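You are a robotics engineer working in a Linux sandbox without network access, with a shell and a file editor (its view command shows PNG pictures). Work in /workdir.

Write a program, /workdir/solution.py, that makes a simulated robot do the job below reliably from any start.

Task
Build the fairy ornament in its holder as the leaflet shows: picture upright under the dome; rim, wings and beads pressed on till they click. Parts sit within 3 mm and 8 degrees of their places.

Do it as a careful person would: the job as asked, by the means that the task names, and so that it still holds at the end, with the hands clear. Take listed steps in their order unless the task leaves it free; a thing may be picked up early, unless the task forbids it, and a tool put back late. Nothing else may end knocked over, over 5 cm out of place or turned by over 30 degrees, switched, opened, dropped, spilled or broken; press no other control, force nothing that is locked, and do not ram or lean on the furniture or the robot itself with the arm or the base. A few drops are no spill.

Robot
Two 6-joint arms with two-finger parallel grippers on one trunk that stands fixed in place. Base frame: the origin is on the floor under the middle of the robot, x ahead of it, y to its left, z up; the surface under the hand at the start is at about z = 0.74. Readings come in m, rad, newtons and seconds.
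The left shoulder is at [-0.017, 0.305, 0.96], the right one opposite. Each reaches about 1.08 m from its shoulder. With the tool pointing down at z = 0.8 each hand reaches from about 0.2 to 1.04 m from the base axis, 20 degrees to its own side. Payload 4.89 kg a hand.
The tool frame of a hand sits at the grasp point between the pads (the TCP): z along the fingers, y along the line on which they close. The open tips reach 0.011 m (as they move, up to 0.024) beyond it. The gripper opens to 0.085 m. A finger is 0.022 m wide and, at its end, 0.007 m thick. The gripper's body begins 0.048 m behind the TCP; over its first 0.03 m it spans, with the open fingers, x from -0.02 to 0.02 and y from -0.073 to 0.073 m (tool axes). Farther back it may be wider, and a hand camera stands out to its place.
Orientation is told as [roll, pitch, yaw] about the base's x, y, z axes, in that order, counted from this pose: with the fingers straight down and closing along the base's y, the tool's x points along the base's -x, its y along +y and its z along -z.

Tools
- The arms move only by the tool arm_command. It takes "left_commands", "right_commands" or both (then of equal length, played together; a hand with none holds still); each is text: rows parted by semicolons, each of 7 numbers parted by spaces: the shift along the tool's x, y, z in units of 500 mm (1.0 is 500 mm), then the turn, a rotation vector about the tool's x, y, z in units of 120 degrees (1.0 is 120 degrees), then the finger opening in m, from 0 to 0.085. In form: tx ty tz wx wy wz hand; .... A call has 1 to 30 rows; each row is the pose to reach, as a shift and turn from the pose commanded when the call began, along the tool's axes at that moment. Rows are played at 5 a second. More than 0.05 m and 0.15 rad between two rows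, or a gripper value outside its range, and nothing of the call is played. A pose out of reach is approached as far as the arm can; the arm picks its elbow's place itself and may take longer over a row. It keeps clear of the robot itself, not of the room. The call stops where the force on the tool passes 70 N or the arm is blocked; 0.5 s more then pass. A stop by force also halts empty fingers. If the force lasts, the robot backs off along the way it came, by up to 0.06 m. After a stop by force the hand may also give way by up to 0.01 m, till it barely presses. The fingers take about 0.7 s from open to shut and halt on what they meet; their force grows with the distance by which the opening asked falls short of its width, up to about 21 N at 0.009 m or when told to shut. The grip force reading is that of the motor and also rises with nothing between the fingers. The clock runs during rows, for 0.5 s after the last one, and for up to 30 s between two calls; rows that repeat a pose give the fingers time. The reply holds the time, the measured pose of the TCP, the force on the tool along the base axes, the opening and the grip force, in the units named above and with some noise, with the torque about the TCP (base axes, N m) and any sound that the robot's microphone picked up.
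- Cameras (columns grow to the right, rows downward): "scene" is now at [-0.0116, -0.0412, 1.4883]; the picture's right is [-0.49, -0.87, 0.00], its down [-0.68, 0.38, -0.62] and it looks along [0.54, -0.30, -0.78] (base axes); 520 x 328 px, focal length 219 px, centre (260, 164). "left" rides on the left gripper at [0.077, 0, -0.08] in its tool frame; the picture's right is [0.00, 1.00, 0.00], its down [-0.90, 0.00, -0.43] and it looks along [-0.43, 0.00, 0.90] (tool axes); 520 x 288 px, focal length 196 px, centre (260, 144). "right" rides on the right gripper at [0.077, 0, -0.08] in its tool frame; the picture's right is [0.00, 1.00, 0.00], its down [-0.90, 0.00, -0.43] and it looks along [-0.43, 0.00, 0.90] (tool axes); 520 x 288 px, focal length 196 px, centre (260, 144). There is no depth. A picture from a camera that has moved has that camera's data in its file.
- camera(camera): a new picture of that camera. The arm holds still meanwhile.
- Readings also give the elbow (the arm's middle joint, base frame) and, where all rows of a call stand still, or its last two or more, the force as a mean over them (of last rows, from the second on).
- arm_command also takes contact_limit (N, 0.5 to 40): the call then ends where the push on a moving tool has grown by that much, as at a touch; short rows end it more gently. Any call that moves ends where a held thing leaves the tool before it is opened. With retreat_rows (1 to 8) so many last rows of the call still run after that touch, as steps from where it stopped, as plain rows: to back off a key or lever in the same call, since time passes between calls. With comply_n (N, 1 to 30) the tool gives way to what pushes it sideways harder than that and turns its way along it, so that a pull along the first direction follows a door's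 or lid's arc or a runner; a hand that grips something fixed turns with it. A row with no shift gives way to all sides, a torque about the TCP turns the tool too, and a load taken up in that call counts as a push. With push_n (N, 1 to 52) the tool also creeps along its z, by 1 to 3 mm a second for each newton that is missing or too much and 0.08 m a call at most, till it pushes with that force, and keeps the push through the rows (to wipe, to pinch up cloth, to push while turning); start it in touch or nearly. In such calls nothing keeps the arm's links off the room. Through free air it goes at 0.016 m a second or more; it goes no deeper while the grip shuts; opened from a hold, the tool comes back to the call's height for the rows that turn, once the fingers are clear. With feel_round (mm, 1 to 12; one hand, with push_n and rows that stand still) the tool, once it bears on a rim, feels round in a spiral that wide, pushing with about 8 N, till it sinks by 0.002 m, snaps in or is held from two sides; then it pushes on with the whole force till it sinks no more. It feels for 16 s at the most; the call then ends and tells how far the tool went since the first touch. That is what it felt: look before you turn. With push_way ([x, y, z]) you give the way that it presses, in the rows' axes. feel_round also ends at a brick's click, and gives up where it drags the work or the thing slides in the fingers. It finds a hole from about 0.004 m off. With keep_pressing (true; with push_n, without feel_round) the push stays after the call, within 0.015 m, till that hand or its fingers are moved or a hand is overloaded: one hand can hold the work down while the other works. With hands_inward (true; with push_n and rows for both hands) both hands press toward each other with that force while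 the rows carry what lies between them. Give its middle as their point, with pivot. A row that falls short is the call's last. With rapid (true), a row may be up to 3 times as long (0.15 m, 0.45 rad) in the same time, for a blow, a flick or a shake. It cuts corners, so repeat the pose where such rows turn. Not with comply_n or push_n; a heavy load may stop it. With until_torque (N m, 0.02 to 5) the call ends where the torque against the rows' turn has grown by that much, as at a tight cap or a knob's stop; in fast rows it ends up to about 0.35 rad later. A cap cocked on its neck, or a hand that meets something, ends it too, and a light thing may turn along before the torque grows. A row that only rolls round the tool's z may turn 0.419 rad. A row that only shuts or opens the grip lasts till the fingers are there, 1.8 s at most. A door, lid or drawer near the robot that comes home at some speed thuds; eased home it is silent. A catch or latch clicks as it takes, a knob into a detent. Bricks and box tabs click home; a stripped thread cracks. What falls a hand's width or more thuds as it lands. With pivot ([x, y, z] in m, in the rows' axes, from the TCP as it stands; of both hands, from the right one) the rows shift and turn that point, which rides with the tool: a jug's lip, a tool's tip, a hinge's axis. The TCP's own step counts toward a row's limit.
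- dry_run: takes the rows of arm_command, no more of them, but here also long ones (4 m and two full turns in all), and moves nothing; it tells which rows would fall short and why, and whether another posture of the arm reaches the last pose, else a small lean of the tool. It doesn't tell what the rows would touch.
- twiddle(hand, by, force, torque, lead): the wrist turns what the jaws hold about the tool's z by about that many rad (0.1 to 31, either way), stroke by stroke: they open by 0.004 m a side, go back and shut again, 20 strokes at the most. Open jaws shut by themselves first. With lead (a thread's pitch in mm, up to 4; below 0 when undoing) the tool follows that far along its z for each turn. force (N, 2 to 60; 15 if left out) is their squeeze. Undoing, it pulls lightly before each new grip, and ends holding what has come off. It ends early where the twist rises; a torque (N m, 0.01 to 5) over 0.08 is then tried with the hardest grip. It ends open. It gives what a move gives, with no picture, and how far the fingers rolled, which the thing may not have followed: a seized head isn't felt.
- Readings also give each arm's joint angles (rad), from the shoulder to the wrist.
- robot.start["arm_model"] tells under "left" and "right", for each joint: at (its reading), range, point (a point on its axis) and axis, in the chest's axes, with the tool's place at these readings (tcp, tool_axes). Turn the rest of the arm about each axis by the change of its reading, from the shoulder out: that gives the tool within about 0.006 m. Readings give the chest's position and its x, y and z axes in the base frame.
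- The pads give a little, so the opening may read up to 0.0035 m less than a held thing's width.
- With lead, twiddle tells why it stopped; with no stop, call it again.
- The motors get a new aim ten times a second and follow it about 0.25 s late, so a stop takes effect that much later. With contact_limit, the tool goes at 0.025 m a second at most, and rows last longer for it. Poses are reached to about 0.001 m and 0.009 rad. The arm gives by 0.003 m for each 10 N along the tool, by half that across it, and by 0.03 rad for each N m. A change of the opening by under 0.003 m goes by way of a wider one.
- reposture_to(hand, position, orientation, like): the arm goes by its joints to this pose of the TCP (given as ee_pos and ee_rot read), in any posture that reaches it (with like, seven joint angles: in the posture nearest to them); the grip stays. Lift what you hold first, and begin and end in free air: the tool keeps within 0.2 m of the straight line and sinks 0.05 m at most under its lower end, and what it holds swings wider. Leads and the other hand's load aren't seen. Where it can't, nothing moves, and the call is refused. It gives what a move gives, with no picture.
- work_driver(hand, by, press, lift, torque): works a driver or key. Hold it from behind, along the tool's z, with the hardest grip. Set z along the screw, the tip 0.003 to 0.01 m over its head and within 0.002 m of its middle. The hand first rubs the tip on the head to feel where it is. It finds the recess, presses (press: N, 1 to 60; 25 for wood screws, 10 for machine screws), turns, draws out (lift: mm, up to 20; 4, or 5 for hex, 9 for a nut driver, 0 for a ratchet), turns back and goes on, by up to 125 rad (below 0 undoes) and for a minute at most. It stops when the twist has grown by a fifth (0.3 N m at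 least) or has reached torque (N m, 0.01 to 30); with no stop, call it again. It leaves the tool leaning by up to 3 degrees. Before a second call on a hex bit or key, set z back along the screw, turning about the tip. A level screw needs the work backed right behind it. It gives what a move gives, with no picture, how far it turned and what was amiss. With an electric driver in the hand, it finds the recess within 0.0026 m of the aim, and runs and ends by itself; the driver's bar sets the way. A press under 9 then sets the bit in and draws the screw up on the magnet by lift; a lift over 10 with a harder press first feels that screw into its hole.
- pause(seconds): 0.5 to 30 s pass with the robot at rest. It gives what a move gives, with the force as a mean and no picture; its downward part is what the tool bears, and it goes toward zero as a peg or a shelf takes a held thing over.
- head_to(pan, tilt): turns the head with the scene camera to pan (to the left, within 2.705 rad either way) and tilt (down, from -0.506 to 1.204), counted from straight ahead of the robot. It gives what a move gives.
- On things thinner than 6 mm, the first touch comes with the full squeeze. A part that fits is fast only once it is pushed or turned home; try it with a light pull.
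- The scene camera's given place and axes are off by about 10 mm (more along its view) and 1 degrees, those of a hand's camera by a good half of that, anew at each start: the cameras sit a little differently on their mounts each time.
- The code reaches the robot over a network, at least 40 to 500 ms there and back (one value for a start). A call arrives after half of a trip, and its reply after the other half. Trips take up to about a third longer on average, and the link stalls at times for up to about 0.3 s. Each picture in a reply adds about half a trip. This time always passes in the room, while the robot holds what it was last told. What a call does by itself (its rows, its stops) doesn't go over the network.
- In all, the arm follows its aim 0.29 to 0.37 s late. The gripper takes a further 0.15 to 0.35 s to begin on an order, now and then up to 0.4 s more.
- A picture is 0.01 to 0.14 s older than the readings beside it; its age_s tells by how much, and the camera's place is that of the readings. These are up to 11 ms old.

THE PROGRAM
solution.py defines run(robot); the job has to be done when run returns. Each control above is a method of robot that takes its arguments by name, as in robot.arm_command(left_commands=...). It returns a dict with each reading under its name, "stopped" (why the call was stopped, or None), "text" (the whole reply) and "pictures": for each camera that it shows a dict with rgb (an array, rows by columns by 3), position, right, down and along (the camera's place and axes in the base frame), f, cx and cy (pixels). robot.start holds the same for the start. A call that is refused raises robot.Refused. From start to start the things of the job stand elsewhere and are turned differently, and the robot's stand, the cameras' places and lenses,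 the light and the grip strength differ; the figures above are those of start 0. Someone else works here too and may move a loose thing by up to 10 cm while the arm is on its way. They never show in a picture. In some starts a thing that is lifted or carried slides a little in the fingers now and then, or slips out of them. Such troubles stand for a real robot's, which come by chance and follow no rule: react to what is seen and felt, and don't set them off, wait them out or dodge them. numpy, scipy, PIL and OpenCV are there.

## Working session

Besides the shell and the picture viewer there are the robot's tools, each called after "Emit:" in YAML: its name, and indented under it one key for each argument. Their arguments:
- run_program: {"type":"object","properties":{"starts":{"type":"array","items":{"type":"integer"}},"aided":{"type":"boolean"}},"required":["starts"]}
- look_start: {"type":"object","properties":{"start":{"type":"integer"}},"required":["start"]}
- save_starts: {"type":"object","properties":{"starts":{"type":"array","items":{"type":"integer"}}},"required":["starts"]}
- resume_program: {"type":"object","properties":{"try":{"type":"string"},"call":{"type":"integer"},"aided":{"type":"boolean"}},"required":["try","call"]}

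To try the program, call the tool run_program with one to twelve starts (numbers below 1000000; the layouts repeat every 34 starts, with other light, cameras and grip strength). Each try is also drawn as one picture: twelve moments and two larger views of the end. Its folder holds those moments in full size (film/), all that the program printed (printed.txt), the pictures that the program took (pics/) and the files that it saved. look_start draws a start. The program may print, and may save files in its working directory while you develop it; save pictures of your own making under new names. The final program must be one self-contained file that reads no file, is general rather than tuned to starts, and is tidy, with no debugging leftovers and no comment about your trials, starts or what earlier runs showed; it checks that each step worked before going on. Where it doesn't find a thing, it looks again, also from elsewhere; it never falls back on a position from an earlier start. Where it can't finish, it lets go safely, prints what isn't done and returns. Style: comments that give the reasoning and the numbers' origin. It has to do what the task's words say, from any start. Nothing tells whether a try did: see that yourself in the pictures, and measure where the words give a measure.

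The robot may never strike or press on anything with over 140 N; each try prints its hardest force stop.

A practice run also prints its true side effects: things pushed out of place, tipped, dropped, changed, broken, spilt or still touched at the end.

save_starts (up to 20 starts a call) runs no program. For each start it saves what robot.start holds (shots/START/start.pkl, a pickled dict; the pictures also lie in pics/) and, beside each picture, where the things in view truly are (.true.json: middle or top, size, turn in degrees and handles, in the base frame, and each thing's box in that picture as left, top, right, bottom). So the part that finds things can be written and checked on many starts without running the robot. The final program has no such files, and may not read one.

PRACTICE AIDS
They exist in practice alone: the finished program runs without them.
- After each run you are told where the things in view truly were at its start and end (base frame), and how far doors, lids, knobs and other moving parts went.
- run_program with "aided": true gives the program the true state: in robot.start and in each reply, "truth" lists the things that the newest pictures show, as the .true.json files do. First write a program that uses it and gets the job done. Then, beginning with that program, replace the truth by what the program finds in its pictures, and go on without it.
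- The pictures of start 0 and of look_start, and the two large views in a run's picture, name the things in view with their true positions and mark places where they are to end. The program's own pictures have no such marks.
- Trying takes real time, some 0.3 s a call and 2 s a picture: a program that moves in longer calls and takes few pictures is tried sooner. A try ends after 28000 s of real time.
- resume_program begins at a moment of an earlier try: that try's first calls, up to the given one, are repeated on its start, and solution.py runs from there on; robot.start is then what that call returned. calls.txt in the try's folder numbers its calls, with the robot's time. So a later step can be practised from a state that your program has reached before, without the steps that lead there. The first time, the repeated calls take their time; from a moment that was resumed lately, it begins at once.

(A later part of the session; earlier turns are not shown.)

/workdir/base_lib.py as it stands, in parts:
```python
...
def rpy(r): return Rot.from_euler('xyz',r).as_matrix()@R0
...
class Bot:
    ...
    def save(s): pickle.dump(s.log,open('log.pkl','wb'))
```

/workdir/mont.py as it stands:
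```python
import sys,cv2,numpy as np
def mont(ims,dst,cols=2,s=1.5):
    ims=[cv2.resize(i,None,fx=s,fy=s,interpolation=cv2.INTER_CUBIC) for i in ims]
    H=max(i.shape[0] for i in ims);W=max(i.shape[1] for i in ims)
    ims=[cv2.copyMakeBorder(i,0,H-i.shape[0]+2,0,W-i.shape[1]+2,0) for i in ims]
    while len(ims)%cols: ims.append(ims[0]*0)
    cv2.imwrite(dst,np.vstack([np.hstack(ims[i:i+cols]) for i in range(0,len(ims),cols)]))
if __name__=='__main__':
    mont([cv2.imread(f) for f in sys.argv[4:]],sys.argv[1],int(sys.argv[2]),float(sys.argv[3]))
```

```bash
cd /workdir; python3 - <<'E'
import pickle,cv2,numpy as np
from mont import mont
from base_lib import *
L=pickle.load(open('runs/005_start0/log.pkl','rb'))
for i,q in enumerate(L):
    r=q['read'];R=rpy(r['right_ee_rot']);p=np.array(r['right_ee_pos'])
    Rc=np.array([q['right'],q['down'],q['along']]).T
    print(i,q['tag'],r['right_ee_pos'],np.degrees(r['right_ee_rot']).round(0),(R.T@(q['position']-p)*1000).round(1),Rot.from_matrix(R.T@Rc).as_euler('zyx',degrees=True).round(2),r['stopped'],r['right_joint angles'][4:], q['f'])
mont([cv2.rotate(q['rgb'][...,::-1],cv2.ROTATE_180) for q in L[:20]],'v/a.png',4,.8)
E
```

```text
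0 holder [0.5886, -0.3212, 0.8092] [ 0.  0. -1.] [ 76.6   0.9 -79.5] [ 90.06 -25.55   0.  ] None [2.44, 1.571, -0.058] 196.0
1 holder [0.5807, -0.3413, 0.811] [  0.   0. -45.] [ 77.1   0.7 -79.3] [ 8.998e+01 -2.551e+01 -2.000e-02] None [2.45, 1.569, 0.675] 196.0
2 holder [0.5589, -0.3496, 0.8099] [  0.   0. -90.] [ 77.7   0.7 -79.6] [ 8.999e+01 -2.549e+01  1.000e-02] None [2.48, 1.571, 1.442] 196.0
3 holder [0.5379, -0.3415, 0.81] [   0.   -0. -135.] [ 77.8  -0.1 -79.3] [ 8.995e+01 -2.546e+01  2.000e-02] None [2.491, 1.573, 2.238] 196.0
4 holder [0.5298, -0.3252, 0.8097] [   0.   -0. -170.] [ 77.5  -0.7 -79.3] [ 9.002e+01 -2.546e+01  2.000e-02] None [2.496, 1.573, 2.878] 196.0
5 holder [0.5888, -0.3197, 0.8099] [ 0.  0. -0.] [ 76.4   0.7 -78.9] [ 9.006e+01 -2.553e+01  2.000e-02] None [2.438, 1.567, -0.063] 196.0
6 holder [0.5802, -0.2998, 0.8102] [ 0.  0. 45.] [ 75.9   0.2 -79.1] [ 90.01 -25.57   0.  ] None [2.44, 1.569, -0.812] 196.0
7 holder [0.559, -0.289, 0.8103] [-0.  0. 90.] [ 76.2  -0.5 -79.5] [ 90.04 -25.51   0.  ] None [2.468, 1.571, -1.578] 196.0
8 holder [0.5377, -0.2996, 0.8099] [  0.   0. 135.] [ 76.7  -0.8 -79.4] [ 9.008e+01 -2.547e+01  9.000e-02] None [2.489, 1.573, -2.379] 196.0
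9 holder [0.56, -0.2878, 0.8591] [ 0.  0. 90.] [ 76.4  -0.4 -79.3] [ 90.07 -25.49  -0.  ] None [2.323, 1.571, -1.58] 196.0
10 holder [0.588, -0.3219, 0.861] [0. 0. 0.] [ 76.2   0.7 -79.3] [ 9.000e+01 -2.544e+01 -1.000e-02] None [2.295, 1.569, -0.07] 196.0
11 holder [0.5592, -0.3498, 0.8598] [ -0.  -0. -90.] [ 77.5   0.6 -79.6] [ 9.005e+01 -2.541e+01 -1.000e-02] None [2.33, 1.578, 1.445] 196.0
12 holder [0.5598, -0.3151, 0.8287] [  0. -30. -90.] [ 78.1   0.8 -79.5] [ 9.009e+01 -2.549e+01  7.000e-02] None [2.335, 2.079, 1.777] 196.0
13 holder [0.5548, -0.3206, 0.8255] [ -0. -30.   0.] [ 76.8   1.  -79.2] [ 90.07 -25.51   0.  ] None [3.348, 1.524, -0.082] 196.0
14 holder [0.5584, -0.3244, 0.8273] [  0. -30.  90.] [ 76.5  -0.6 -79. ] [ 90.04 -25.52   0.13] None [2.288, 1.079, -1.936] 196.0
15 holder [0.5589, -0.2678, 0.8016] [ 0. 25. 90.] [ 76.1  -0.7 -79.7] [ 9.011e+01 -2.550e+01  1.000e-02] None [2.354, 1.995, -1.318] 196.0
16 holder [0.6124, -0.3192, 0.8008] [ 0. 25.  0.] [ 76.3   0.8 -79.3] [ 9.000e+01 -2.557e+01  1.000e-02] None [1.803, 1.592, -0.049] 196.0
17 holder [0.5588, -0.373, 0.8025] [ -0.  25. -90.] [ 77.5   0.6 -78.9] [ 8.997e+01 -2.554e+01  2.000e-02] None [2.335, 1.171, 1.157] 196.0
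18 holder [0.5883, -0.3502, 0.8242] [25. -0. -0.] [ 76.6   0.7 -78.9] [ 9.007e+01 -2.555e+01  6.000e-02] None [2.293, 1.159, -0.342] 196.0
19 holder [0.5894, -0.2905, 0.8227] [-25.   0.  -0.] [ 76.5   0.9 -79.7] [ 89.98 -25.54   0.  ] None [2.304, 1.997, 0.195] 196.0
20 dusted clay oval [0.5684, -0.1698, 0.8038] [  0.   0. -80.] [ 77.6   0.7 -79.4] [ 8.999e+01 -2.548e+01 -1.000e-02] None [2.421, 1.567, 1.611] 196.0
21 dusted clay oval [0.6106, -0.1198, 0.8007] [0. 0. 0.] [ 76.4   0.8 -79.1] [ 8.998e+01 -2.557e+01 -2.000e-02] None [2.342, 1.564, 0.279] 196.0
22 dusted clay oval [0.5691, -0.0708, 0.8014] [-0. -0. 80.] [ 75.7  -0.6 -79.1] [ 9.003e+01 -2.547e+01  1.000e-02] None [2.363, 1.573, -1.012] 196.0
23 brass rim [0.4348, -0.2562, 0.7872] [ -0.   0. -80.] [ 77.6   0.7 -79.5] [ 8.997e+01 -2.551e+01 -6.000e-02] None [2.639, 1.571, 1.473] 196.0
24 brass rim [0.4769, -0.2082, 0.7865] [-1. -0. -0.] [ 76.2   0.8 -79.4] [ 8.999e+01 -2.543e+01 -8.000e-02] None [2.585, 1.58, 0.19] 196.0
25 brass rim [0.4336, -0.1583, 0.7875] [ 0.  0. 80.] [ 76.2  -0.6 -79.3] [ 9.004e+01 -2.554e+01  1.000e-02] None [2.59, 1.569, -1.086] 196.0
26 brass rim [0.4165, -0.2244, 0.7953] [  0. -40.  60.] [ 76.6   0.1 -79. ] [ 9.001e+01 -2.551e+01  5.000e-02] None [3.349, 0.895, -1.258] 196.0
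27 pink wing [0.6554, -0.2157, 0.7867] [  1.  -0. -80.] [ 77.5   0.7 -79.4] [ 8.995e+01 -2.542e+01 -1.000e-02] None [2.382, 1.571, 1.517] 196.0
28 pink wing [0.6958, -0.1676, 0.7857] [0. 0. 0.] [ 76.4   0.9 -79.4] [ 9.006e+01 -2.546e+01  5.000e-02] None [2.276, 1.569, 0.18] 196.0
29 pink wing [0.6539, -0.1175, 0.7866] [ 0.  0. 80.] [ 76.4  -0.1 -79.2] [ 9.001e+01 -2.555e+01 -1.000e-02] None [2.307, 1.571, -1.131] 196.0
30 purple wing [0.6176, -0.4895, 0.7848] [ -0.   0. -80.] [ 77.8   0.8 -79.2] [ 9.002e+01 -2.553e+01 -8.000e-02] None [2.463, 1.567, 1.028] 196.0
31 purple wing [0.6583, -0.4397, 0.7859] [-0. -0.  0.] [ 76.3   0.8 -79.5] [ 90.11 -25.49   0.  ] None [2.423, 1.574, -0.258] 196.0
32 purple wing [0.6166, -0.3901, 0.7861] [-0.  0. 80.] [ 76.2  -0.3 -79.5] [ 9.006e+01 -2.551e+01  4.000e-02] None [2.477, 1.571, -1.581] 196.0
33 green wing [0.6259, -0.6193, 0.7866] [ -0.   0. -80.] [ 77.6   0.4 -79.4] [ 8.997e+01 -2.552e+01 -5.000e-02] None [2.407, 1.573, 0.834] 196.0
34 green wing [0.6675, -0.5675, 0.7851] [-0.  0. -0.] [ 76.5   0.9 -79.5] [ 8.997e+01 -2.552e+01 -3.000e-02] None [2.381, 1.578, -0.445] 196.0
35 green wing [0.6261, -0.5193, 0.7864] [-0. -0. 80.] [ 75.9  -0.6 -79.4] [ 9.004e+01 -2.547e+01 -2.000e-02] None [2.457, 1.566, -1.813] 196.0
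36 green wing [0.6055, -0.5854, 0.7935] [  0. -40.  60.] [ 76.6  -0.5 -78.8] [ 8.996e+01 -2.552e+01 -2.000e-02] None [2.302, 0.908, -1.939] 196.0
37 yellow wing [0.7015, -0.4219, 0.785] [  0.   0. -80.] [ 77.5   0.6 -79.2] [ 8.995e+01 -2.540e+01 -5.000e-02] None [2.353, 1.566, 1.173] 196.0
38 yellow wing [0.7405, -0.3701, 0.7863] [-0.  0. -0.] [ 76.5   1.  -79.4] [ 9.007e+01 -2.551e+01  2.000e-02] None [2.283, 1.574, -0.119] 196.0
39 yellow wing [0.7019, -0.3221, 0.7856] [-0. -0. 80.] [ 76.2  -0.5 -79.3] [ 8.998e+01 -2.554e+01  4.000e-02] None [2.346, 1.569, -1.45] 196.0
40 pearl bead [0.4081, -0.4329, 0.7868] [ -0.   0. -80.] [ 77.7   0.6 -79.3] [ 9.003e+01 -2.553e+01  1.000e-02] None [2.688, 1.571, 0.963] 196.0
41 pearl bead [0.4486, -0.3823, 0.7867] [-0.  0. -0.] [ 76.6   1.  -79.5] [ 8.999e+01 -2.549e+01  3.000e-02] None [2.66, 1.578, -0.248] 196.0
42 pearl bead [0.406, -0.3358, 0.7866] [-0.  0. 80.] [ 76.3  -0.4 -79.2] [ 9.008e+01 -2.558e+01  4.000e-02] None [2.693, 1.573, -1.543] 196.0
43 pearl bead [0.3881, -0.4019, 0.7963] [  0. -40.  60.] [ 76.6   0.  -78.9] [ 9.005e+01 -2.553e+01  4.000e-02] None [2.475, 0.944, -2.094] 196.0
44 fingers [0.3897, -0.4002, 0.8058] [  2. -37.  53.] [ 76.2  -0.1 -79.3] [ 9.000e+01 -2.547e+01  1.000e-02] None [2.506, 0.969, -1.918] 196.0
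45 fingers [0.3897, -0.4002, 0.8058] [  2. -37.  53.] [ 76.2  -0.1 -79.3] [ 9.000e+01 -2.548e+01  1.000e-02] None [2.506, 0.967, -1.918] 196.0
46 fingers [0.3897, -0.4002, 0.8058] [  2. -37.  53.] [ 76.2  -0.1 -79.3] [ 9.000e+01 -2.548e+01  1.000e-02] None [2.506, 0.967, -1.918] 196.0
47 fingers [0.3897, -0.4002, 0.8058] [  2. -37.  53.] [ 76.3   0.2 -79.3] [ 90.1  -25.48   0.12] None [2.506, 0.969, -1.918] 196.0
48 fingers [0.3897, -0.4002, 0.8058] [  2. -37.  53.] [ 76.2  -0.1 -79.3] [ 9.000e+01 -2.548e+01  1.000e-02] None [2.506, 0.967, -1.918] 196.0
49 fingers [0.3897, -0.4002, 0.8058] [  2. -37.  53.] [ 76.2  -0.1 -79.3] [ 9.000e+01 -2.548e+01  1.000e-02] None [2.506, 0.969, -1.918] 196.0
```

View /workdir/v/a.png

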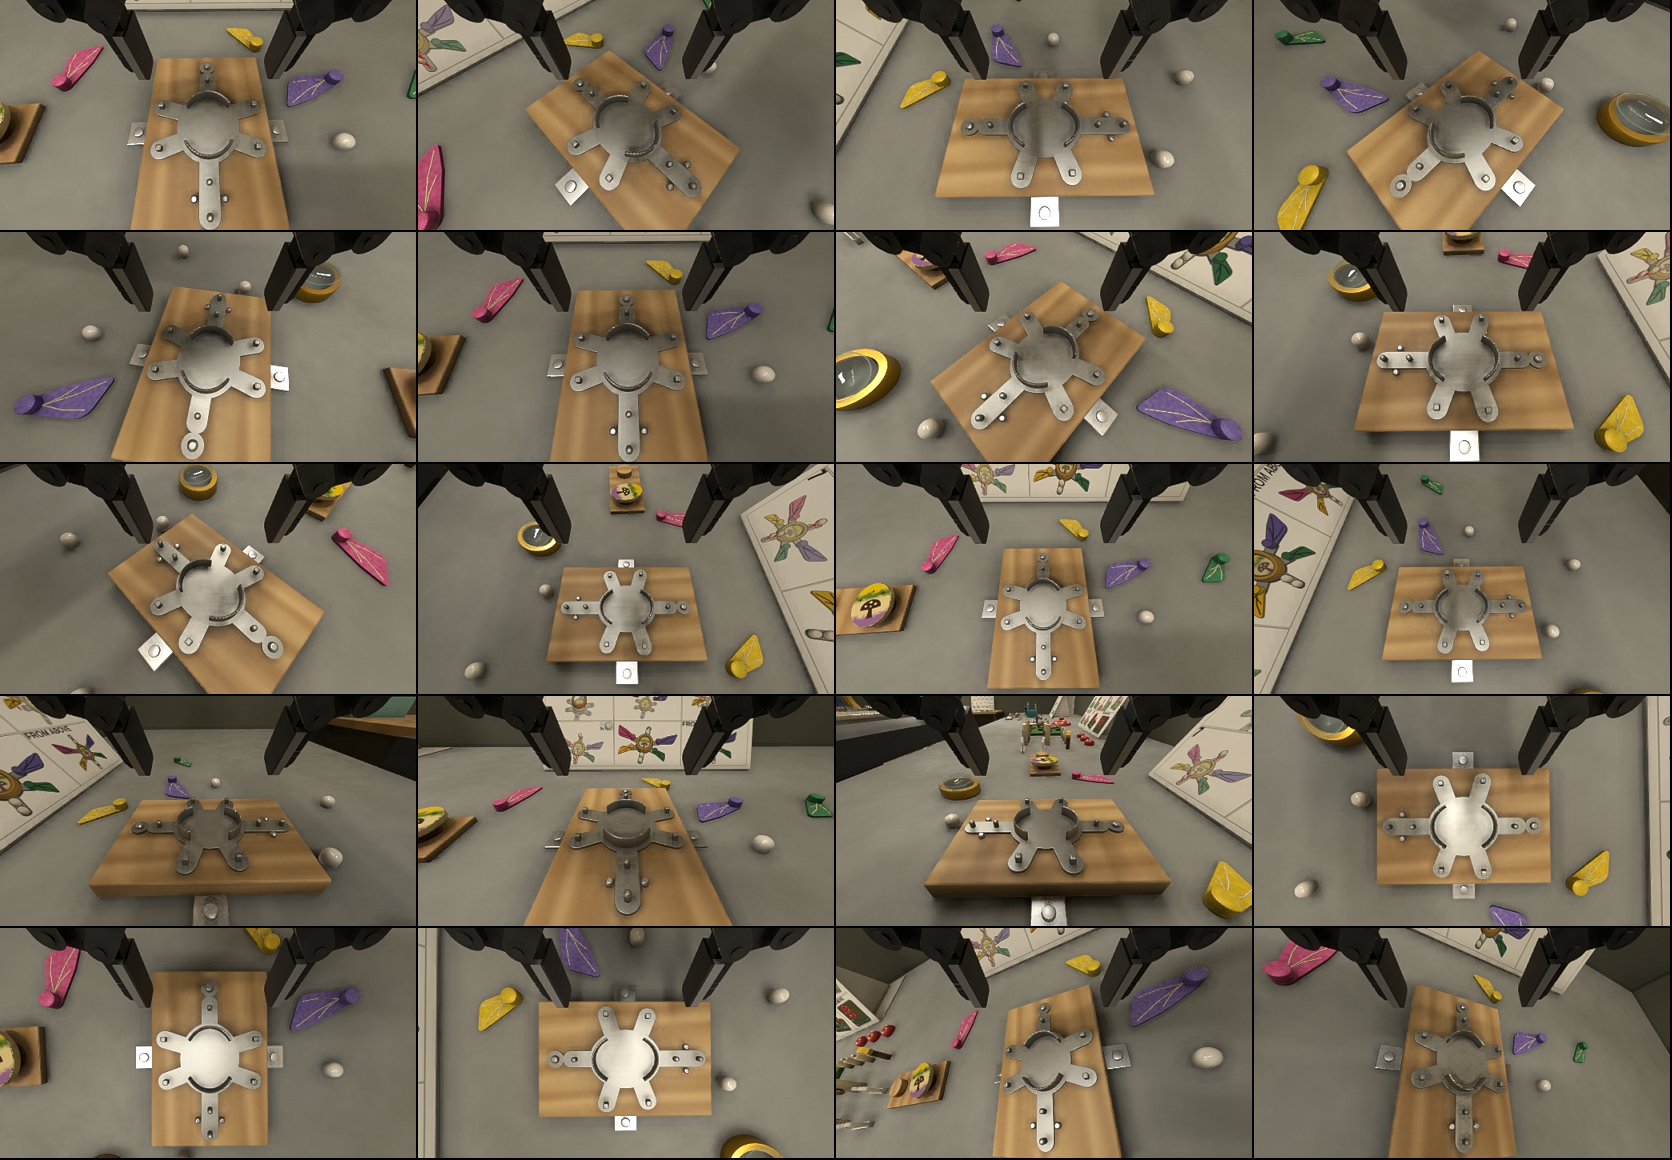

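```bash
cd /workdir; cat > geo.py <<'E'
import numpy as np,cv2,pickle
from scipy.spatial.transform import Rotation as Rot
from scipy.optimize import least_squares
from scipy import ndimage as ndi
from base_lib import rpy
a=np.radians(25.5)
RC=np.array([[0,1,0],[-np.cos(a),0,-np.sin(a)],[-np.sin(a),0,np.cos(a)]]).T
TC=np.array([.077,0,-.08])
def cam(q,c,h='right'):
    r=q['read'];R=rpy(r[h+'_ee_rot']);p=np.array(r[h+'_ee_pos'])
    return p+R@(TC+c[:3]),R@RC@Rot.from_rotvec(c[3:6]).as_matrix()
def proj(q,c,X):
    p,R=cam(q,c,q.get('cam','right')); Y=(X-p)@R
    f=q['f']*(1+(c[6] if len(c)>6 else 0)); u=Y[...,:2]/Y[...,2:]
    if len(c)>7: u=u*(1+c[7]*(u**2).sum(-1,keepdims=True))
    return u*f+[q['cx']-.5,q['cy']-.5]+(c[8:10] if len(c)>9 else 0)
def ortho(q,c,cx,cy,z,half=(.1,.1),res=.0002):
    xs=cx-np.arange(-half[0],half[0],res); ys=cy-np.arange(-half[1],half[1],res)
    X=np.stack(np.broadcast_arrays(xs[:,None],ys[None,:],z),-1)
    u=proj(q,c,X).astype(np.float32)
    return cv2.remap(q['rgb'],u[...,0],u[...,1],cv2.INTER_CUBIC)
E
python3 - <<'E'
from geo import *
from mont import mont
L=pickle.load(open('runs/005_start0/log.pkl','rb'))
q=L[15]; im=q['rgb'].astype(float)
print(im[150,150:175].astype(int).tolist())
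c=np.zeros(6)
o=ortho(L[15],c,.559,-.32,.761,(.095,.06),.0002)
cr=q['rgb'][100:200,200:330]
w=(im[...,0]-im[...,2])/(im.sum(2)+10)
g=np.clip(w*1000,0,255).astype(np.uint8)[100:200,200:330]
mont([cr[...,::-1],cv2.cvtColor(g,cv2.COLOR_GRAY2BGR)],'v/a.png',2,6)
E
```

```text
[[159, 132, 94], [187, 152, 102], [191, 153, 98], [189, 150, 96], [189, 150, 96], [188, 149, 96], [186, 148, 95], [185, 147, 94], [186, 147, 95], [186, 147, 95], [187, 147, 95], [185, 145, 94], [184, 146, 93], [185, 146, 93], [186, 148, 95], [184, 145, 93], [184, 146, 94], [182, 144, 93], [183, 146, 94], [183, 147, 94], [182, 146, 94], [183, 147, 95], [183, 146, 95], [183, 145, 93], [183, 144, 93]]
```

View /workdir/v/a.png

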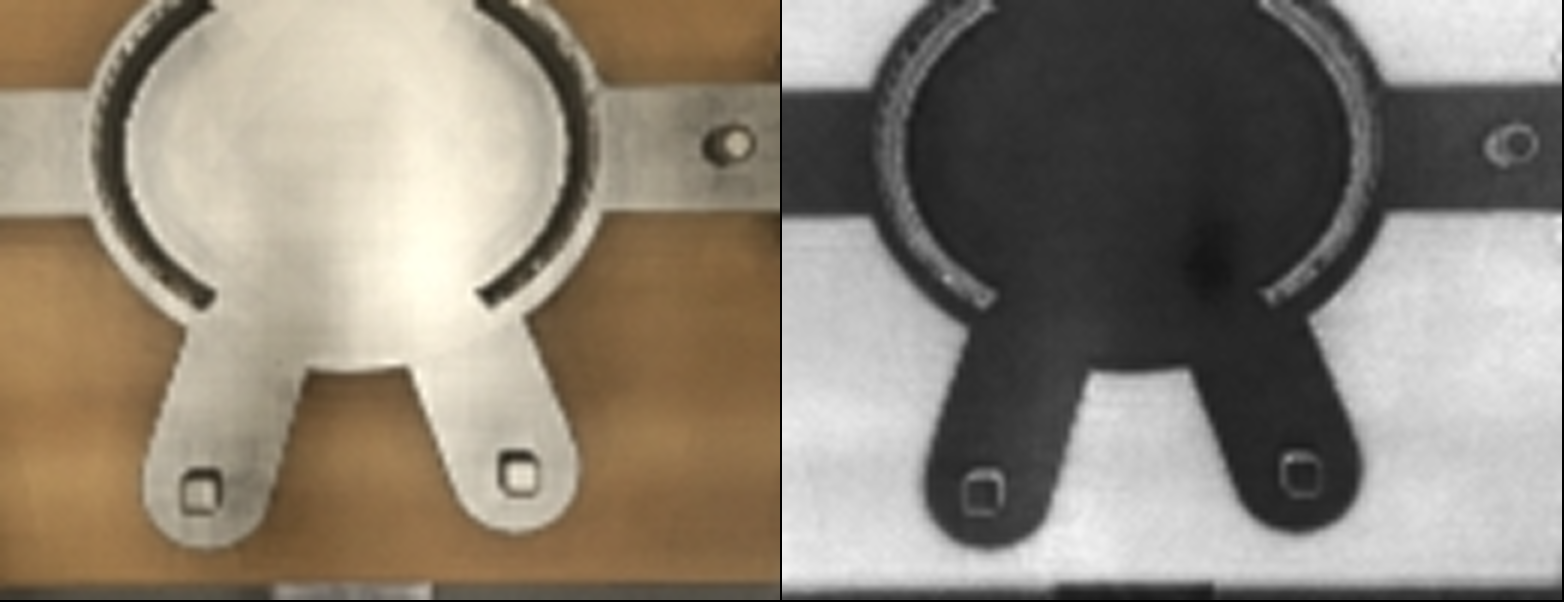

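```bash
cd /workdir; cat >> geo.py <<'E'
def grid(o,cx,cy,half,res,step=.01):
    o=o[...,::-1].copy()
    for k in np.arange(-20,21):
        r=int(round((half[0]-k*step)/res)); c=int(round((half[1]-k*step)/res))
        if 0<=r<o.shape[0]: o[r,::4]=(255,255,0); cv2.putText(o,str(int(round(k*step*1000))),(0,r),0,.4,(0,0,255),1)
        if 0<=c<o.shape[1]: o[::4,c]=(255,255,0); cv2.putText(o,str(int(round(k*step*1000))),(c,10),0,.4,(0,0,255),1)
    return o
def edges(F,u,n,r):
    # strongest fall of F along n within r px
    s=np.arange(-r-1.5,r+1.51,.25)
    P=u[:,None]+n[:,None]*s[None,:,None]
    v=ndi.map_coordinates(F,[P[...,1],P[...,0]],order=1,cval=np.nan)
    g=ndi.gaussian_filter1d(v,2.4,axis=1,order=1,mode='nearest')*-4
    g=np.nan_to_num(g[:,5:-5],nan=-1); s=s[5:-5]
    k=np.clip(g.argmax(1),1,len(s)-2); i=np.arange(len(k))
    a,b,c=g[i,k-1],g[i,k],g[i,k+1]
    d=s[k]+.25*np.clip((a-c)/(2*(a-2*b+c)-1e-9),-1,1)
    return d,np.where(np.isnan(v).any(1),0,b)
E
cat > cal1.py <<'E'
from geo import *
L=pickle.load(open('runs/005_start0/log.pkl','rb'))[:20]
def wood(q):
    im=q['rgb'].astype(np.float32); k=1.13
    return im[...,0]-k*im[...,2]
def rect(g):
    x0,y0,yaw,z,a,b=g
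    t=np.linspace(-.9,.9,30);P=[];N=[]
    for s in(-1,1):
        P+=[np.c_[t*a,t*0+s*b],np.c_[t*0+s*a,t*b]];N+=[np.tile([0,s],(30,1)),np.tile([s,0],(30,1))]
    R=np.array([[np.cos(yaw),-np.sin(yaw)],[np.sin(yaw),np.cos(yaw)]])
    return np.vstack(P)@R.T+[x0,y0],np.vstack(N)@R.T
x=np.r_[np.zeros(6),.559,-.32,0,.758,.08,.053]
for r in(12,6,3,2,2):
    obs=[]
    for q in L:
        P,N=rect(x[6:]); p,_=cam(q,x[:6]); keep=((p[:2]-P)*N).sum(1)<0
        X=np.c_[P,P[:,0]*0+x[9]]; u=proj(q,x[:6],X); T=np.c_[-N[:,1],N[:,0],N[:,0]*0]
        t=proj(q,x[:6],X+T*1e-4)-u; n=np.c_[t[:,1],-t[:,0]]; n/=np.linalg.norm(n,axis=1)[:,None]
        n*=np.sign((n*(proj(q,x[:6],X+np.c_[N,N[:,0]*0]*1e-4)-u)).sum(1))[:,None]
        d,s=edges(wood(q),u,n,r); keep&=s>8
        obs.append((keep,u+n*d[:,None],n))
    def f(x):
        P,N=rect(x[6:]);X=np.c_[P,P[:,0]*0+x[9]]
        return np.concatenate([((proj(q,x[:6],X)-u)*n).sum(1)[k] for q,(k,u,n) in zip(L,obs)])
    o=least_squares(f,x,loss='cauchy',f_scale=r/6,x_scale=1e-3);x=o.x
    print((x*1000).round(2),np.median(abs(o.fun)),len(o.fun))
np.save('c0.npy',x)
c=x[:6]
h=(.09,.06);res=.00016
ims=[ortho(L[i],c,x[6],x[7],.761,h,res) for i in(15,16,17,10,9,11)]
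cv2.imwrite('v/a.png',np.hstack([grid(np.mean(ims,0).astype(np.uint8),0,0,h,res),grid(ortho(L[16],c,x[6],x[7],.769,h,res),0,0,h,res)]))
E
python3 cal1.py
```

```text
[ 4.1600e+00  1.9500e+00 -1.7700e+00  7.2000e-01 -7.7000e+00  5.2600e+00
  5.5986e+02 -3.2011e+02  4.5000e-01  7.5702e+02  8.4430e+01  5.6230e+01] 0.16418422093556137 1961
[ 4.1600e+00  1.9300e+00 -1.7000e+00  7.6000e-01 -7.7800e+00  5.4500e+00
  5.5986e+02 -3.2010e+02  4.8000e-01  7.5693e+02  8.4420e+01  5.6230e+01] 0.1538917913384171 1997
[ 4.1800e+00  1.9300e+00 -1.6700e+00  6.2000e-01 -7.8600e+00  5.8500e+00
  5.5987e+02 -3.2010e+02 -1.0000e-02  7.5688e+02  8.4430e+01  5.6250e+01] 0.14716798811259196 2022
[ 4.2100e+00  1.9400e+00 -1.6400e+00  4.5000e-01 -8.0000e+00  6.3400e+00
  5.5987e+02 -3.2009e+02 -5.4000e-01  7.5686e+02  8.4440e+01  5.6250e+01] 0.14296931363864784 2020
[ 4.2100e+00  1.9400e+00 -1.6400e+00  4.5000e-01 -8.0000e+00  6.3400e+00
  5.5987e+02 -3.2009e+02 -5.5000e-01  7.5686e+02  8.4440e+01  5.6250e+01] 0.1431428597653383 2020
```

View /workdir/v/a.png

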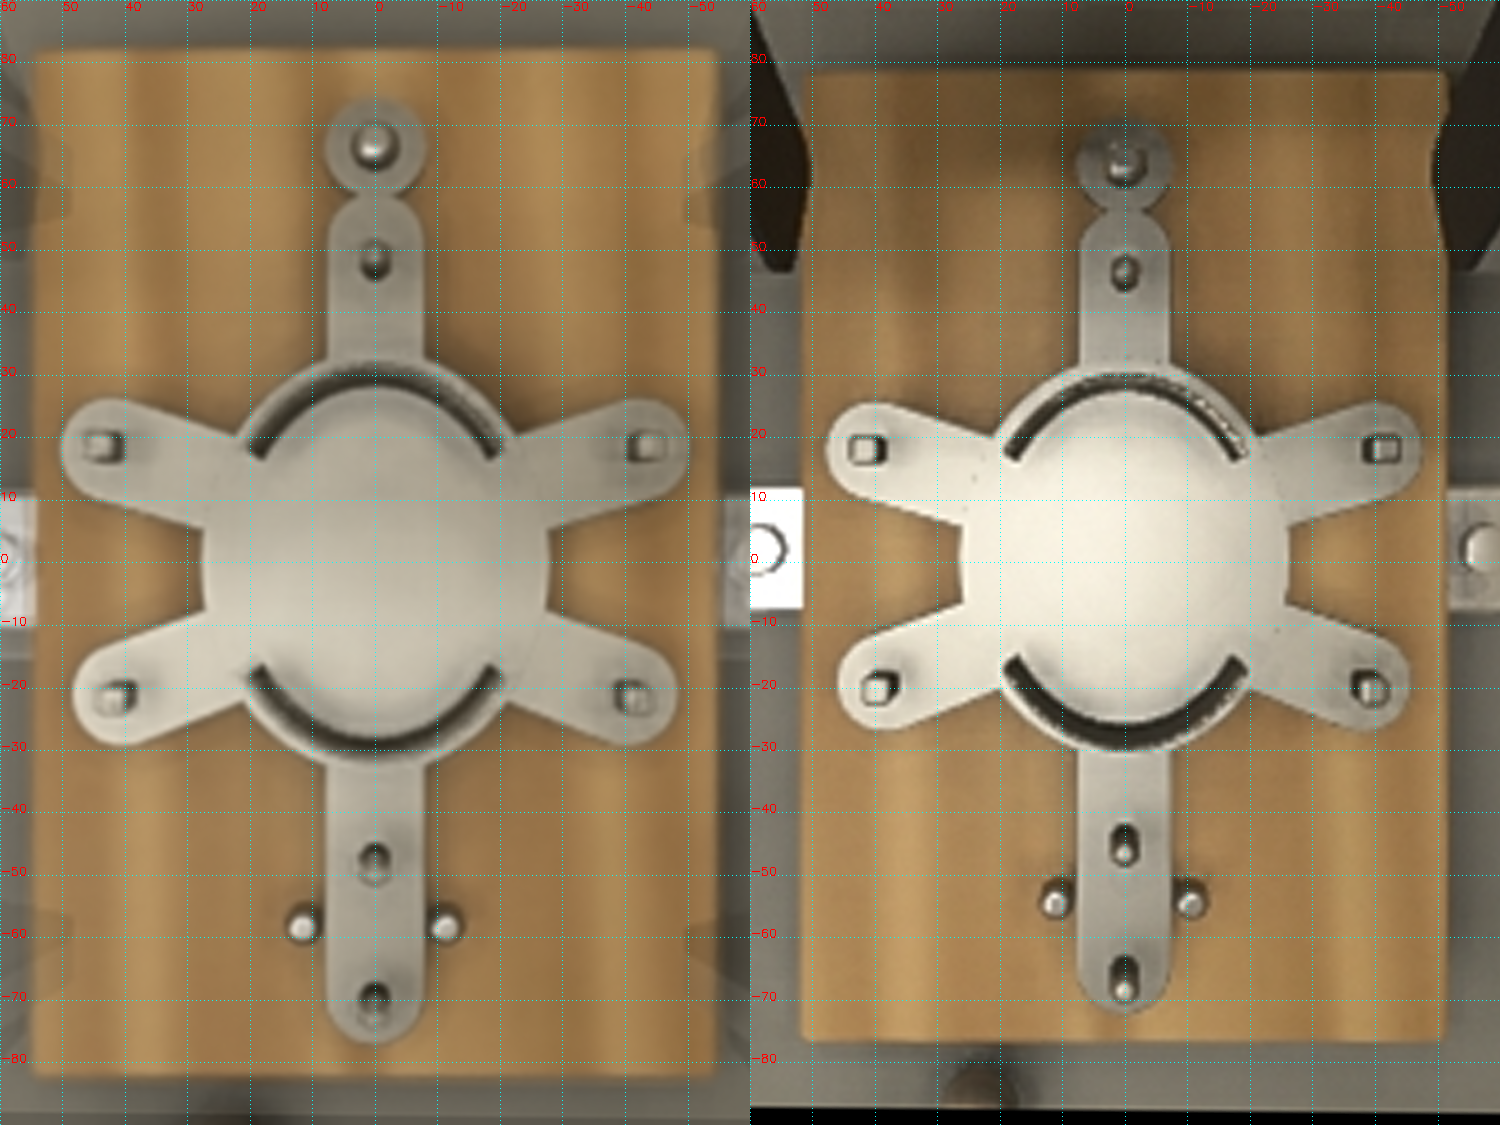

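```bash
cd /workdir; cat > cal2.py <<'E'
from geo import *
L=pickle.load(open('runs/005_start0/log.pkl','rb'))[:20]
def wood(q):
    im=q['rgb'].astype(np.float32); k=1.13
    return im[...,0]-k*im[...,2]
def capsule(e,ang,w,l0,l1):
    d=np.array([np.cos(ang),np.sin(ang)]);n=np.array([-d[1],d[0]])
    t=np.linspace(-np.pi/2,np.pi/2,15)[1:-1]
    N=[np.cos(t)[:,None]*d+np.sin(t)[:,None]*n];P=[e+w*N[0]]
    for s,l in((1,l0),(-1,l1)):
        k=np.linspace(0,l,8); P.append(e-k[:,None]*d+s*w*n);N.append(np.tile(s*n,(8,1)))
    return np.vstack(P),np.vstack(N)
def model(g):
    ux,uy,ua,lx,ly,la,w,wt,tx,hx,rx,rr,b,A,B=g
    out=[]
    for s in(1,-1):
        out.append(capsule(np.array([ux,s*uy]),s*ua,w,.011 if s>0 else .016,.016 if s>0 else .011))
        out.append(capsule(np.array([lx,s*ly]),s*la,w,.015 if s>0 else .011,.011 if s>0 else .015))
    out.append(capsule(np.array([tx,0]),np.pi,wt,.005,.005))
    for s in(1,-1):
        k=np.r_[np.linspace(-.049,-.036,6),np.linspace(.036,.049,6)]; out.append((np.c_[k,k*0+s*wt],np.tile([0,s],(12,1))))
        k=np.linspace(-.005,.003,4); out.append((np.c_[k,s*b*np.sqrt(1-(k/.033)**2)],np.tile([0,s],(4,1))))
        t=np.linspace(-.9,.9,30)
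        out.append((np.c_[t*A,t*0+s*B],np.tile([0,s],(30,1))));out.append((np.c_[t*0+s*A,t*B],np.tile([s,0],(30,1))))
    t=np.linspace(-2.2,2.2,15);N=np.c_[np.cos(t),np.sin(t)];out.append(([rx,0]+rr*N,N))
    P=np.vstack([o[0] for o in out]);N=np.vstack([o[1] for o in out])
    blk=np.concatenate([np.full(len(o[0]),len(o[0])==30) for o in out])
    return P,N,blk
def world(x):
    P,N,blk=model(x[13:28]);yaw=x[8]
    R=np.array([[np.cos(yaw),-np.sin(yaw)],[np.sin(yaw),np.cos(yaw)]])
    return P@R.T+x[6:8]+(~blk)[:,None]*x[11:13],N@R.T,blk
x=np.r_[np.load('c0.npy')[:10],.761,0,0,.0183,.0423,np.radians(74),-.0212,.0405,np.radians(112),.008,.0078,-.069,.0515,.066,.008,.0275,.0844,.0562,0,0,0,0]
import sys
ext=len(sys.argv)>1
C=lambda x:np.r_[x[:6],x[28:32]] if ext else x[:6]
for r in(3,2,2,1.5):
    obs=[]
    for q in L:
        P,N,blk=world(x); p,_=cam(q,x[:6]); far=((p[:2]-P)*N).sum(1)<0
        keep=far|~blk; top=far&~blk
        X=np.c_[P,np.where(top,x[10],x[9])]; u=proj(q,C(x),X); T=np.c_[-N[:,1],N[:,0],N[:,0]*0]
        t=proj(q,C(x),X+T*1e-4)-u; n=np.c_[t[:,1],-t[:,0]]; n/=np.linalg.norm(n,axis=1)[:,None]
        n*=np.sign((n*(proj(q,C(x),X+np.c_[N,N[:,0]*0]*1e-4)-u)).sum(1))[:,None]
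        n*=np.where(blk,1,-1)[:,None]
        d,s=edges(wood(q),u,n,r); keep&=s>8
        obs.append((keep,u+n*d[:,None],n,top))
    def f(x):
        P,N,blk=world(x)
        return np.concatenate([((proj(q,C(x),np.c_[P,np.where(top,x[10],x[9])])-u)*n).sum(1)[k] for q,(k,u,n,top) in zip(L,obs)])
    o=least_squares(f,x,loss='cauchy',f_scale=r/6,x_scale=1e-3,max_nfev=15);x=o.x
np.set_printoptions(suppress=True,linewidth=150)
print((x*1000).round(2),np.degrees(x[[15,18]]),np.median(abs(o.fun)),len(o.fun))
if not ext: np.save('c1.npy',x)
i=0
for k,*_ in obs:
    print(k.sum(),np.median(abs(o.fun[i:i+k.sum()])).round(2),end='; '); i+=k.sum()
E
python3 cal2.py; echo; python3 cal2.py ext
```

```text
[   4.81    1.93   -1.92   -2.23   -8.15    7.53  559.88 -320.09   -1.76  757.22  760.81 -113.43    0.2   131.77   42.62 1268.75   92.18   40.63
 1937.5     8.13    7.81   43.84   69.7   180.27    8.04   25.42   84.49   56.28  -81.95 -827.69  797.93  807.43] [ 72.69412958 111.01039378] 0.1964067962511456 5122
244 0.33; 266 0.15; 278 0.17; 264 0.24; 247 0.14; 243 0.09; 266 0.32; 277 0.14; 267 0.23; 279 0.28; 280 0.11; 279 0.19; 207 0.26; 238 0.33; 224 0.51; 274 0.16; 279 0.15; 275 0.14; 218 0.15; 217 0.21; 
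[   4.6     1.82   -1.41    0.18   -9.08    7.47  559.88 -320.09   -1.65  757.46  760.9    34.22   -0.06  -15.79   42.85 1269.27  -55.6    40.86
 1937.54    8.17    7.79 -104.23   51.57   32.96    8.07   29.02   84.82   56.54  -10.14    3.94 -346.01 -641.87] [ 72.7236993  111.01283867] 0.2011478850976058 5320
255 0.3; 274 0.16; 288 0.21; 273 0.18; 255 0.16; 252 0.15; 275 0.24; 286 0.17; 276 0.26; 289 0.26; 292 0.14; 290 0.16; 213 0.28; 252 0.38; 236 0.51; 284 0.17; 288 0.14; 284 0.14; 230 0.16; 228 0.23; 
```

```bash
cd /workdir; python3 - <<'E'
s=open('cal2.py').read()
s=s.replace("+(~blk)[:,None]*x[11:13]","+(~blk)[:,None]*x[11:13]*[0,1]")
open('cal2.py','w').write(s)
s=open('geo.py').read()
s=s.replace("    return p+R@(TC","    if USECAM: R=np.array([q['right'],q['down'],q['along']]).T@RC.T; p=q['position']-R@TC\n    return p+R@(TC").replace("def cam(","import os\nUSECAM=int(os.environ.get('UC',1))\ndef cam(")
open('geo.py','w').write(s)
E
for uc in 0 1; do UC=$uc python3 cal1.py | tail -2; UC=$uc python3 cal2.py; echo; UC=$uc python3 cal2.py ext; echo; done
```

```text
[ 4.2100e+00  1.9400e+00 -1.6400e+00  4.5000e-01 -8.0000e+00  6.3400e+00
  5.5987e+02 -3.2009e+02 -5.5000e-01  7.5686e+02  8.4440e+01  5.6250e+01] 0.1431428597653383 2020
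[ 5.02000000e+00  1.97000000e+00 -2.17000000e+00 -2.92000000e+00 -8.29000000e+00  7.44000000e+00  5.59870000e+02 -3.20090000e+02 -1.77000000e+00
  7.57380000e+02  7.60830000e+02  1.66098309e+09 -0.00000000e+00  1.83800000e+01  4.27100000e+01  1.26895000e+03 -2.12900000e+01  4.07100000e+01
  1.93735000e+03  8.14000000e+00  7.84000000e+00 -6.97000000e+01 -3.84218386e+09  6.69900000e+01  8.04000000e+00  2.81200000e+01  8.45600000e+01
  5.63200000e+01  2.65413578e+11 -2.51805660e+11  2.39856513e+11  2.44351405e+11] [ 72.70519571 111.00188015] 0.20603932750891635 5719
274 0.31; 298 0.17; 311 0.18; 296 0.24; 278 0.16; 272 0.1; 298 0.3; 307 0.17; 299 0.22; 311 0.27; 312 0.11; 311 0.21; 224 0.27; 258 0.32; 255 0.51; 306 0.18; 311 0.15; 307 0.14; 249 0.18; 242 0.23; 
[ 4.74000000e+00  1.87000000e+00 -1.54000000e+00  6.10000000e-01 -9.18000000e+00  7.52000000e+00  5.59890000e+02 -3.20100000e+02 -1.76000000e+00
  7.57640000e+02  7.60920000e+02  3.36090685e+11  0.00000000e+00  1.84600000e+01  4.29400000e+01  1.26929000e+03 -2.14300000e+01  4.09400000e+01
  1.93752000e+03  8.19000000e+00  7.87000000e+00 -7.00400000e+01 -3.54614176e+11  6.73000000e+01  8.08000000e+00  2.82900000e+01  8.48500000e+01
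  5.65800000e+01 -1.13900000e+01  6.45000000e+00 -3.08980000e+02 -8.48370000e+02] [ 72.72485281 111.01154856] 0.20188269810738896 5723
274 0.29; 298 0.17; 311 0.22; 296 0.18; 277 0.15; 271 0.13; 298 0.26; 307 0.19; 299 0.26; 311 0.27; 312 0.14; 312 0.16; 225 0.26; 260 0.37; 258 0.51; 306 0.19; 311 0.14; 306 0.13; 249 0.19; 242 0.22; 
[ 4.2600e+00  1.9300e+00 -1.3600e+00 -3.9000e-01 -7.6300e+00  4.9600e+00
  5.6047e+02 -3.1931e+02  3.8000e-01  7.5633e+02  8.4210e+01  5.6100e+01] 0.1224845821731083 2020
[ 4.75000000e+00  1.85000000e+00 -1.50000000e+00 -2.81000000e+00 -7.28000000e+00  4.97000000e+00  5.60480000e+02 -3.19330000e+02  4.20000000e-01
  7.56680000e+02  7.60220000e+02 -8.48189071e+07  1.00000000e-02  1.82400000e+01  4.24600000e+01  1.26826000e+03 -2.12200000e+01  4.04700000e+01
  1.93988000e+03  8.11000000e+00  7.84000000e+00 -6.92900000e+01  3.95034851e+08  6.65400000e+01  8.03000000e+00  2.79600000e+01  8.41800000e+01
  5.60800000e+01 -1.30759241e+10  7.06196595e+07  1.34864228e+08  7.61544882e+07] [ 72.66587054 111.1471513 ] 0.17677184569982315 5705
274 0.16; 298 0.16; 310 0.17; 296 0.21; 278 0.18; 272 0.21; 298 0.19; 305 0.19; 299 0.21; 311 0.15; 312 0.11; 311 0.16; 226 0.24; 255 0.33; 244 0.24; 306 0.17; 311 0.15; 306 0.12; 250 0.21; 243 0.2; 
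[ 4.73000000e+00  1.83000000e+00 -1.52000000e+00 -9.00000000e-01 -7.76000000e+00  5.05000000e+00  5.60470000e+02 -3.19330000e+02  3.70000000e-01
  7.56860000e+02  7.60240000e+02  4.33163316e+11  1.00000000e-02  1.83000000e+01  4.26200000e+01  1.26882000e+03 -2.13000000e+01  4.06200000e+01
  1.93901000e+03  8.13000000e+00  7.86000000e+00 -6.94800000e+01  9.87560574e+11  6.67400000e+01  8.05000000e+00  2.80800000e+01  8.42800000e+01
  5.61900000e+01 -4.58000000e+00  6.71000000e+00 -1.35470000e+02 -3.92840000e+02] [ 72.69784794 111.0972879 ] 0.17765225811288804 5725
274 0.16; 298 0.15; 310 0.17; 296 0.18; 278 0.17; 272 0.2; 298 0.17; 306 0.22; 299 0.23; 311 0.16; 312 0.11; 311 0.15; 234 0.26; 257 0.34; 253 0.26; 306 0.19; 311 0.15; 307 0.12; 250 0.21; 242 0.2; 
```

```bash
cd /workdir; python3 cal2.py >/dev/null; python3 - <<'E'
from geo import *
from mont import mont
L=pickle.load(open('runs/005_start0/log.pkl','rb'))
x=np.load('c1.npy');c=x[:6]
def crop(i,X,r=45,s=5):
    q=L[i];u=proj(q,c,np.array(X)).round().astype(int)
    im=cv2.copyMakeBorder(q['rgb'],r,r,r,r,0)[u[1]:u[1]+2*r,u[0]:u[0]+2*r]
    return cv2.resize(im[::-1,::-1,::-1],(400,400),interpolation=cv2.INTER_CUBIC)
ims=[crop(26,[.426,-.207,.75],70),crop(36,[.617,-.568,.745],50),crop(43,[.398,-.384,.747],22),crop(14,[.692,-.371,.746],50),
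crop(13,[.56,-.32,.765],60),crop(14,[.54,-.28,.765],25),crop(12,[.58,-.36,.765],25),crop(13,[.5,-.32,.765],30)]
mont(ims,'v/a.png',4,1)
E
```

```text
(no output)
```

View /workdir/v/a.png

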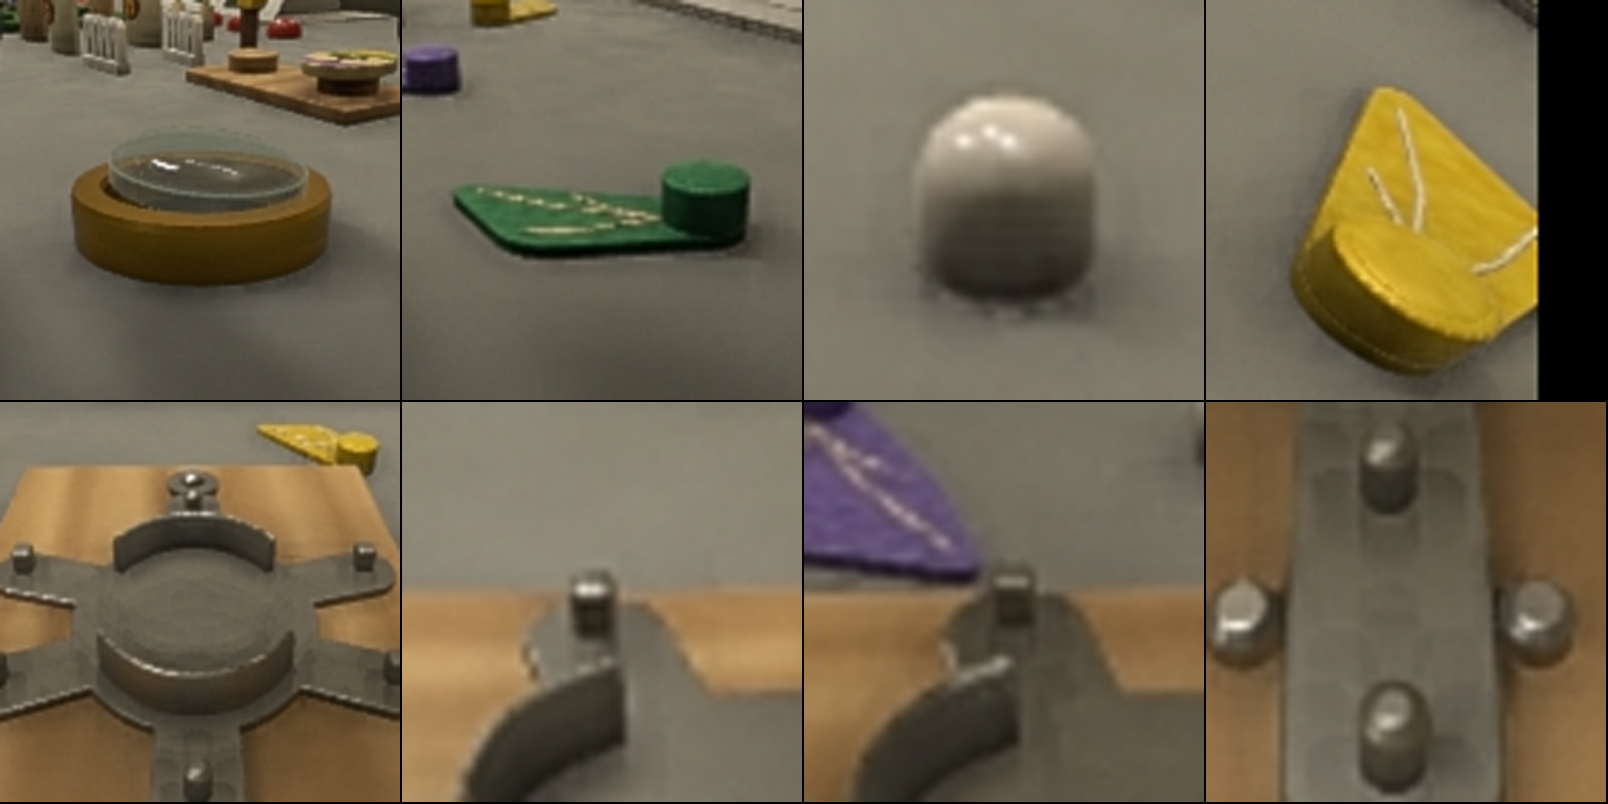

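```bash
cd /workdir; cat >> geo.py <<'E'
def ortho2(q,c,cx,cy,z,ang,half,res):
    # picture with local +x up, +y left; local frame turned by ang
    xs=-np.arange(-half[0],half[0],res); ys=-np.arange(-half[1],half[1],res)
    a,b=np.broadcast_arrays(xs[:,None],ys[None,:])
    X=np.stack([cx+a*np.cos(ang)-b*np.sin(ang),cy+a*np.sin(ang)+b*np.cos(ang),a*0+z],-1)
    u=proj(q,c,X).astype(np.float32)
    return cv2.remap(q['rgb'],u[...,0],u[...,1],cv2.INTER_CUBIC)
E
python3 - <<'E'
from geo import *
from mont import mont
L=pickle.load(open('runs/005_start0/log.pkl','rb'))
x=np.load('c1.npy');c=x[:6]
T={t['name']:t for q in L for t in q['truth']}
ims=[];h=(.04,.04);res=.0002
for n,zs in(('pink wing',(.7415,)),('purple wing',(.7415,)),('yellow wing',(.7415,)),('green wing',(.7415,)),('pink wing',(.751,)),('dusted clay oval',(.763,)),('brass rim',(.754,)),('pearl bead',(.747,))):
    t=T[n]
    for z in zs:
        o=np.mean([ortho2(q,c,t['centre'][0]+.0005,t['centre'][1]+.0007,z,np.radians(t['yaw']+90),h,res) for q in [q for q in L if q['tag']==n][:3]],0).astype(np.uint8)
        ims.append(grid(o,0,0,h,res))
mont(ims,'v/a.png',4,1.1)
L=pickle.load(open('runs/004_start0/log.pkl','rb'))
mont([L[1]['rgb'][::-1,::-1,::-1][95:180,125:345],L[3]['rgb'][::-1,::-1,::-1][95:180,200:420]],'v/b.png',1,6)
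E
```

```text
(no output)
```

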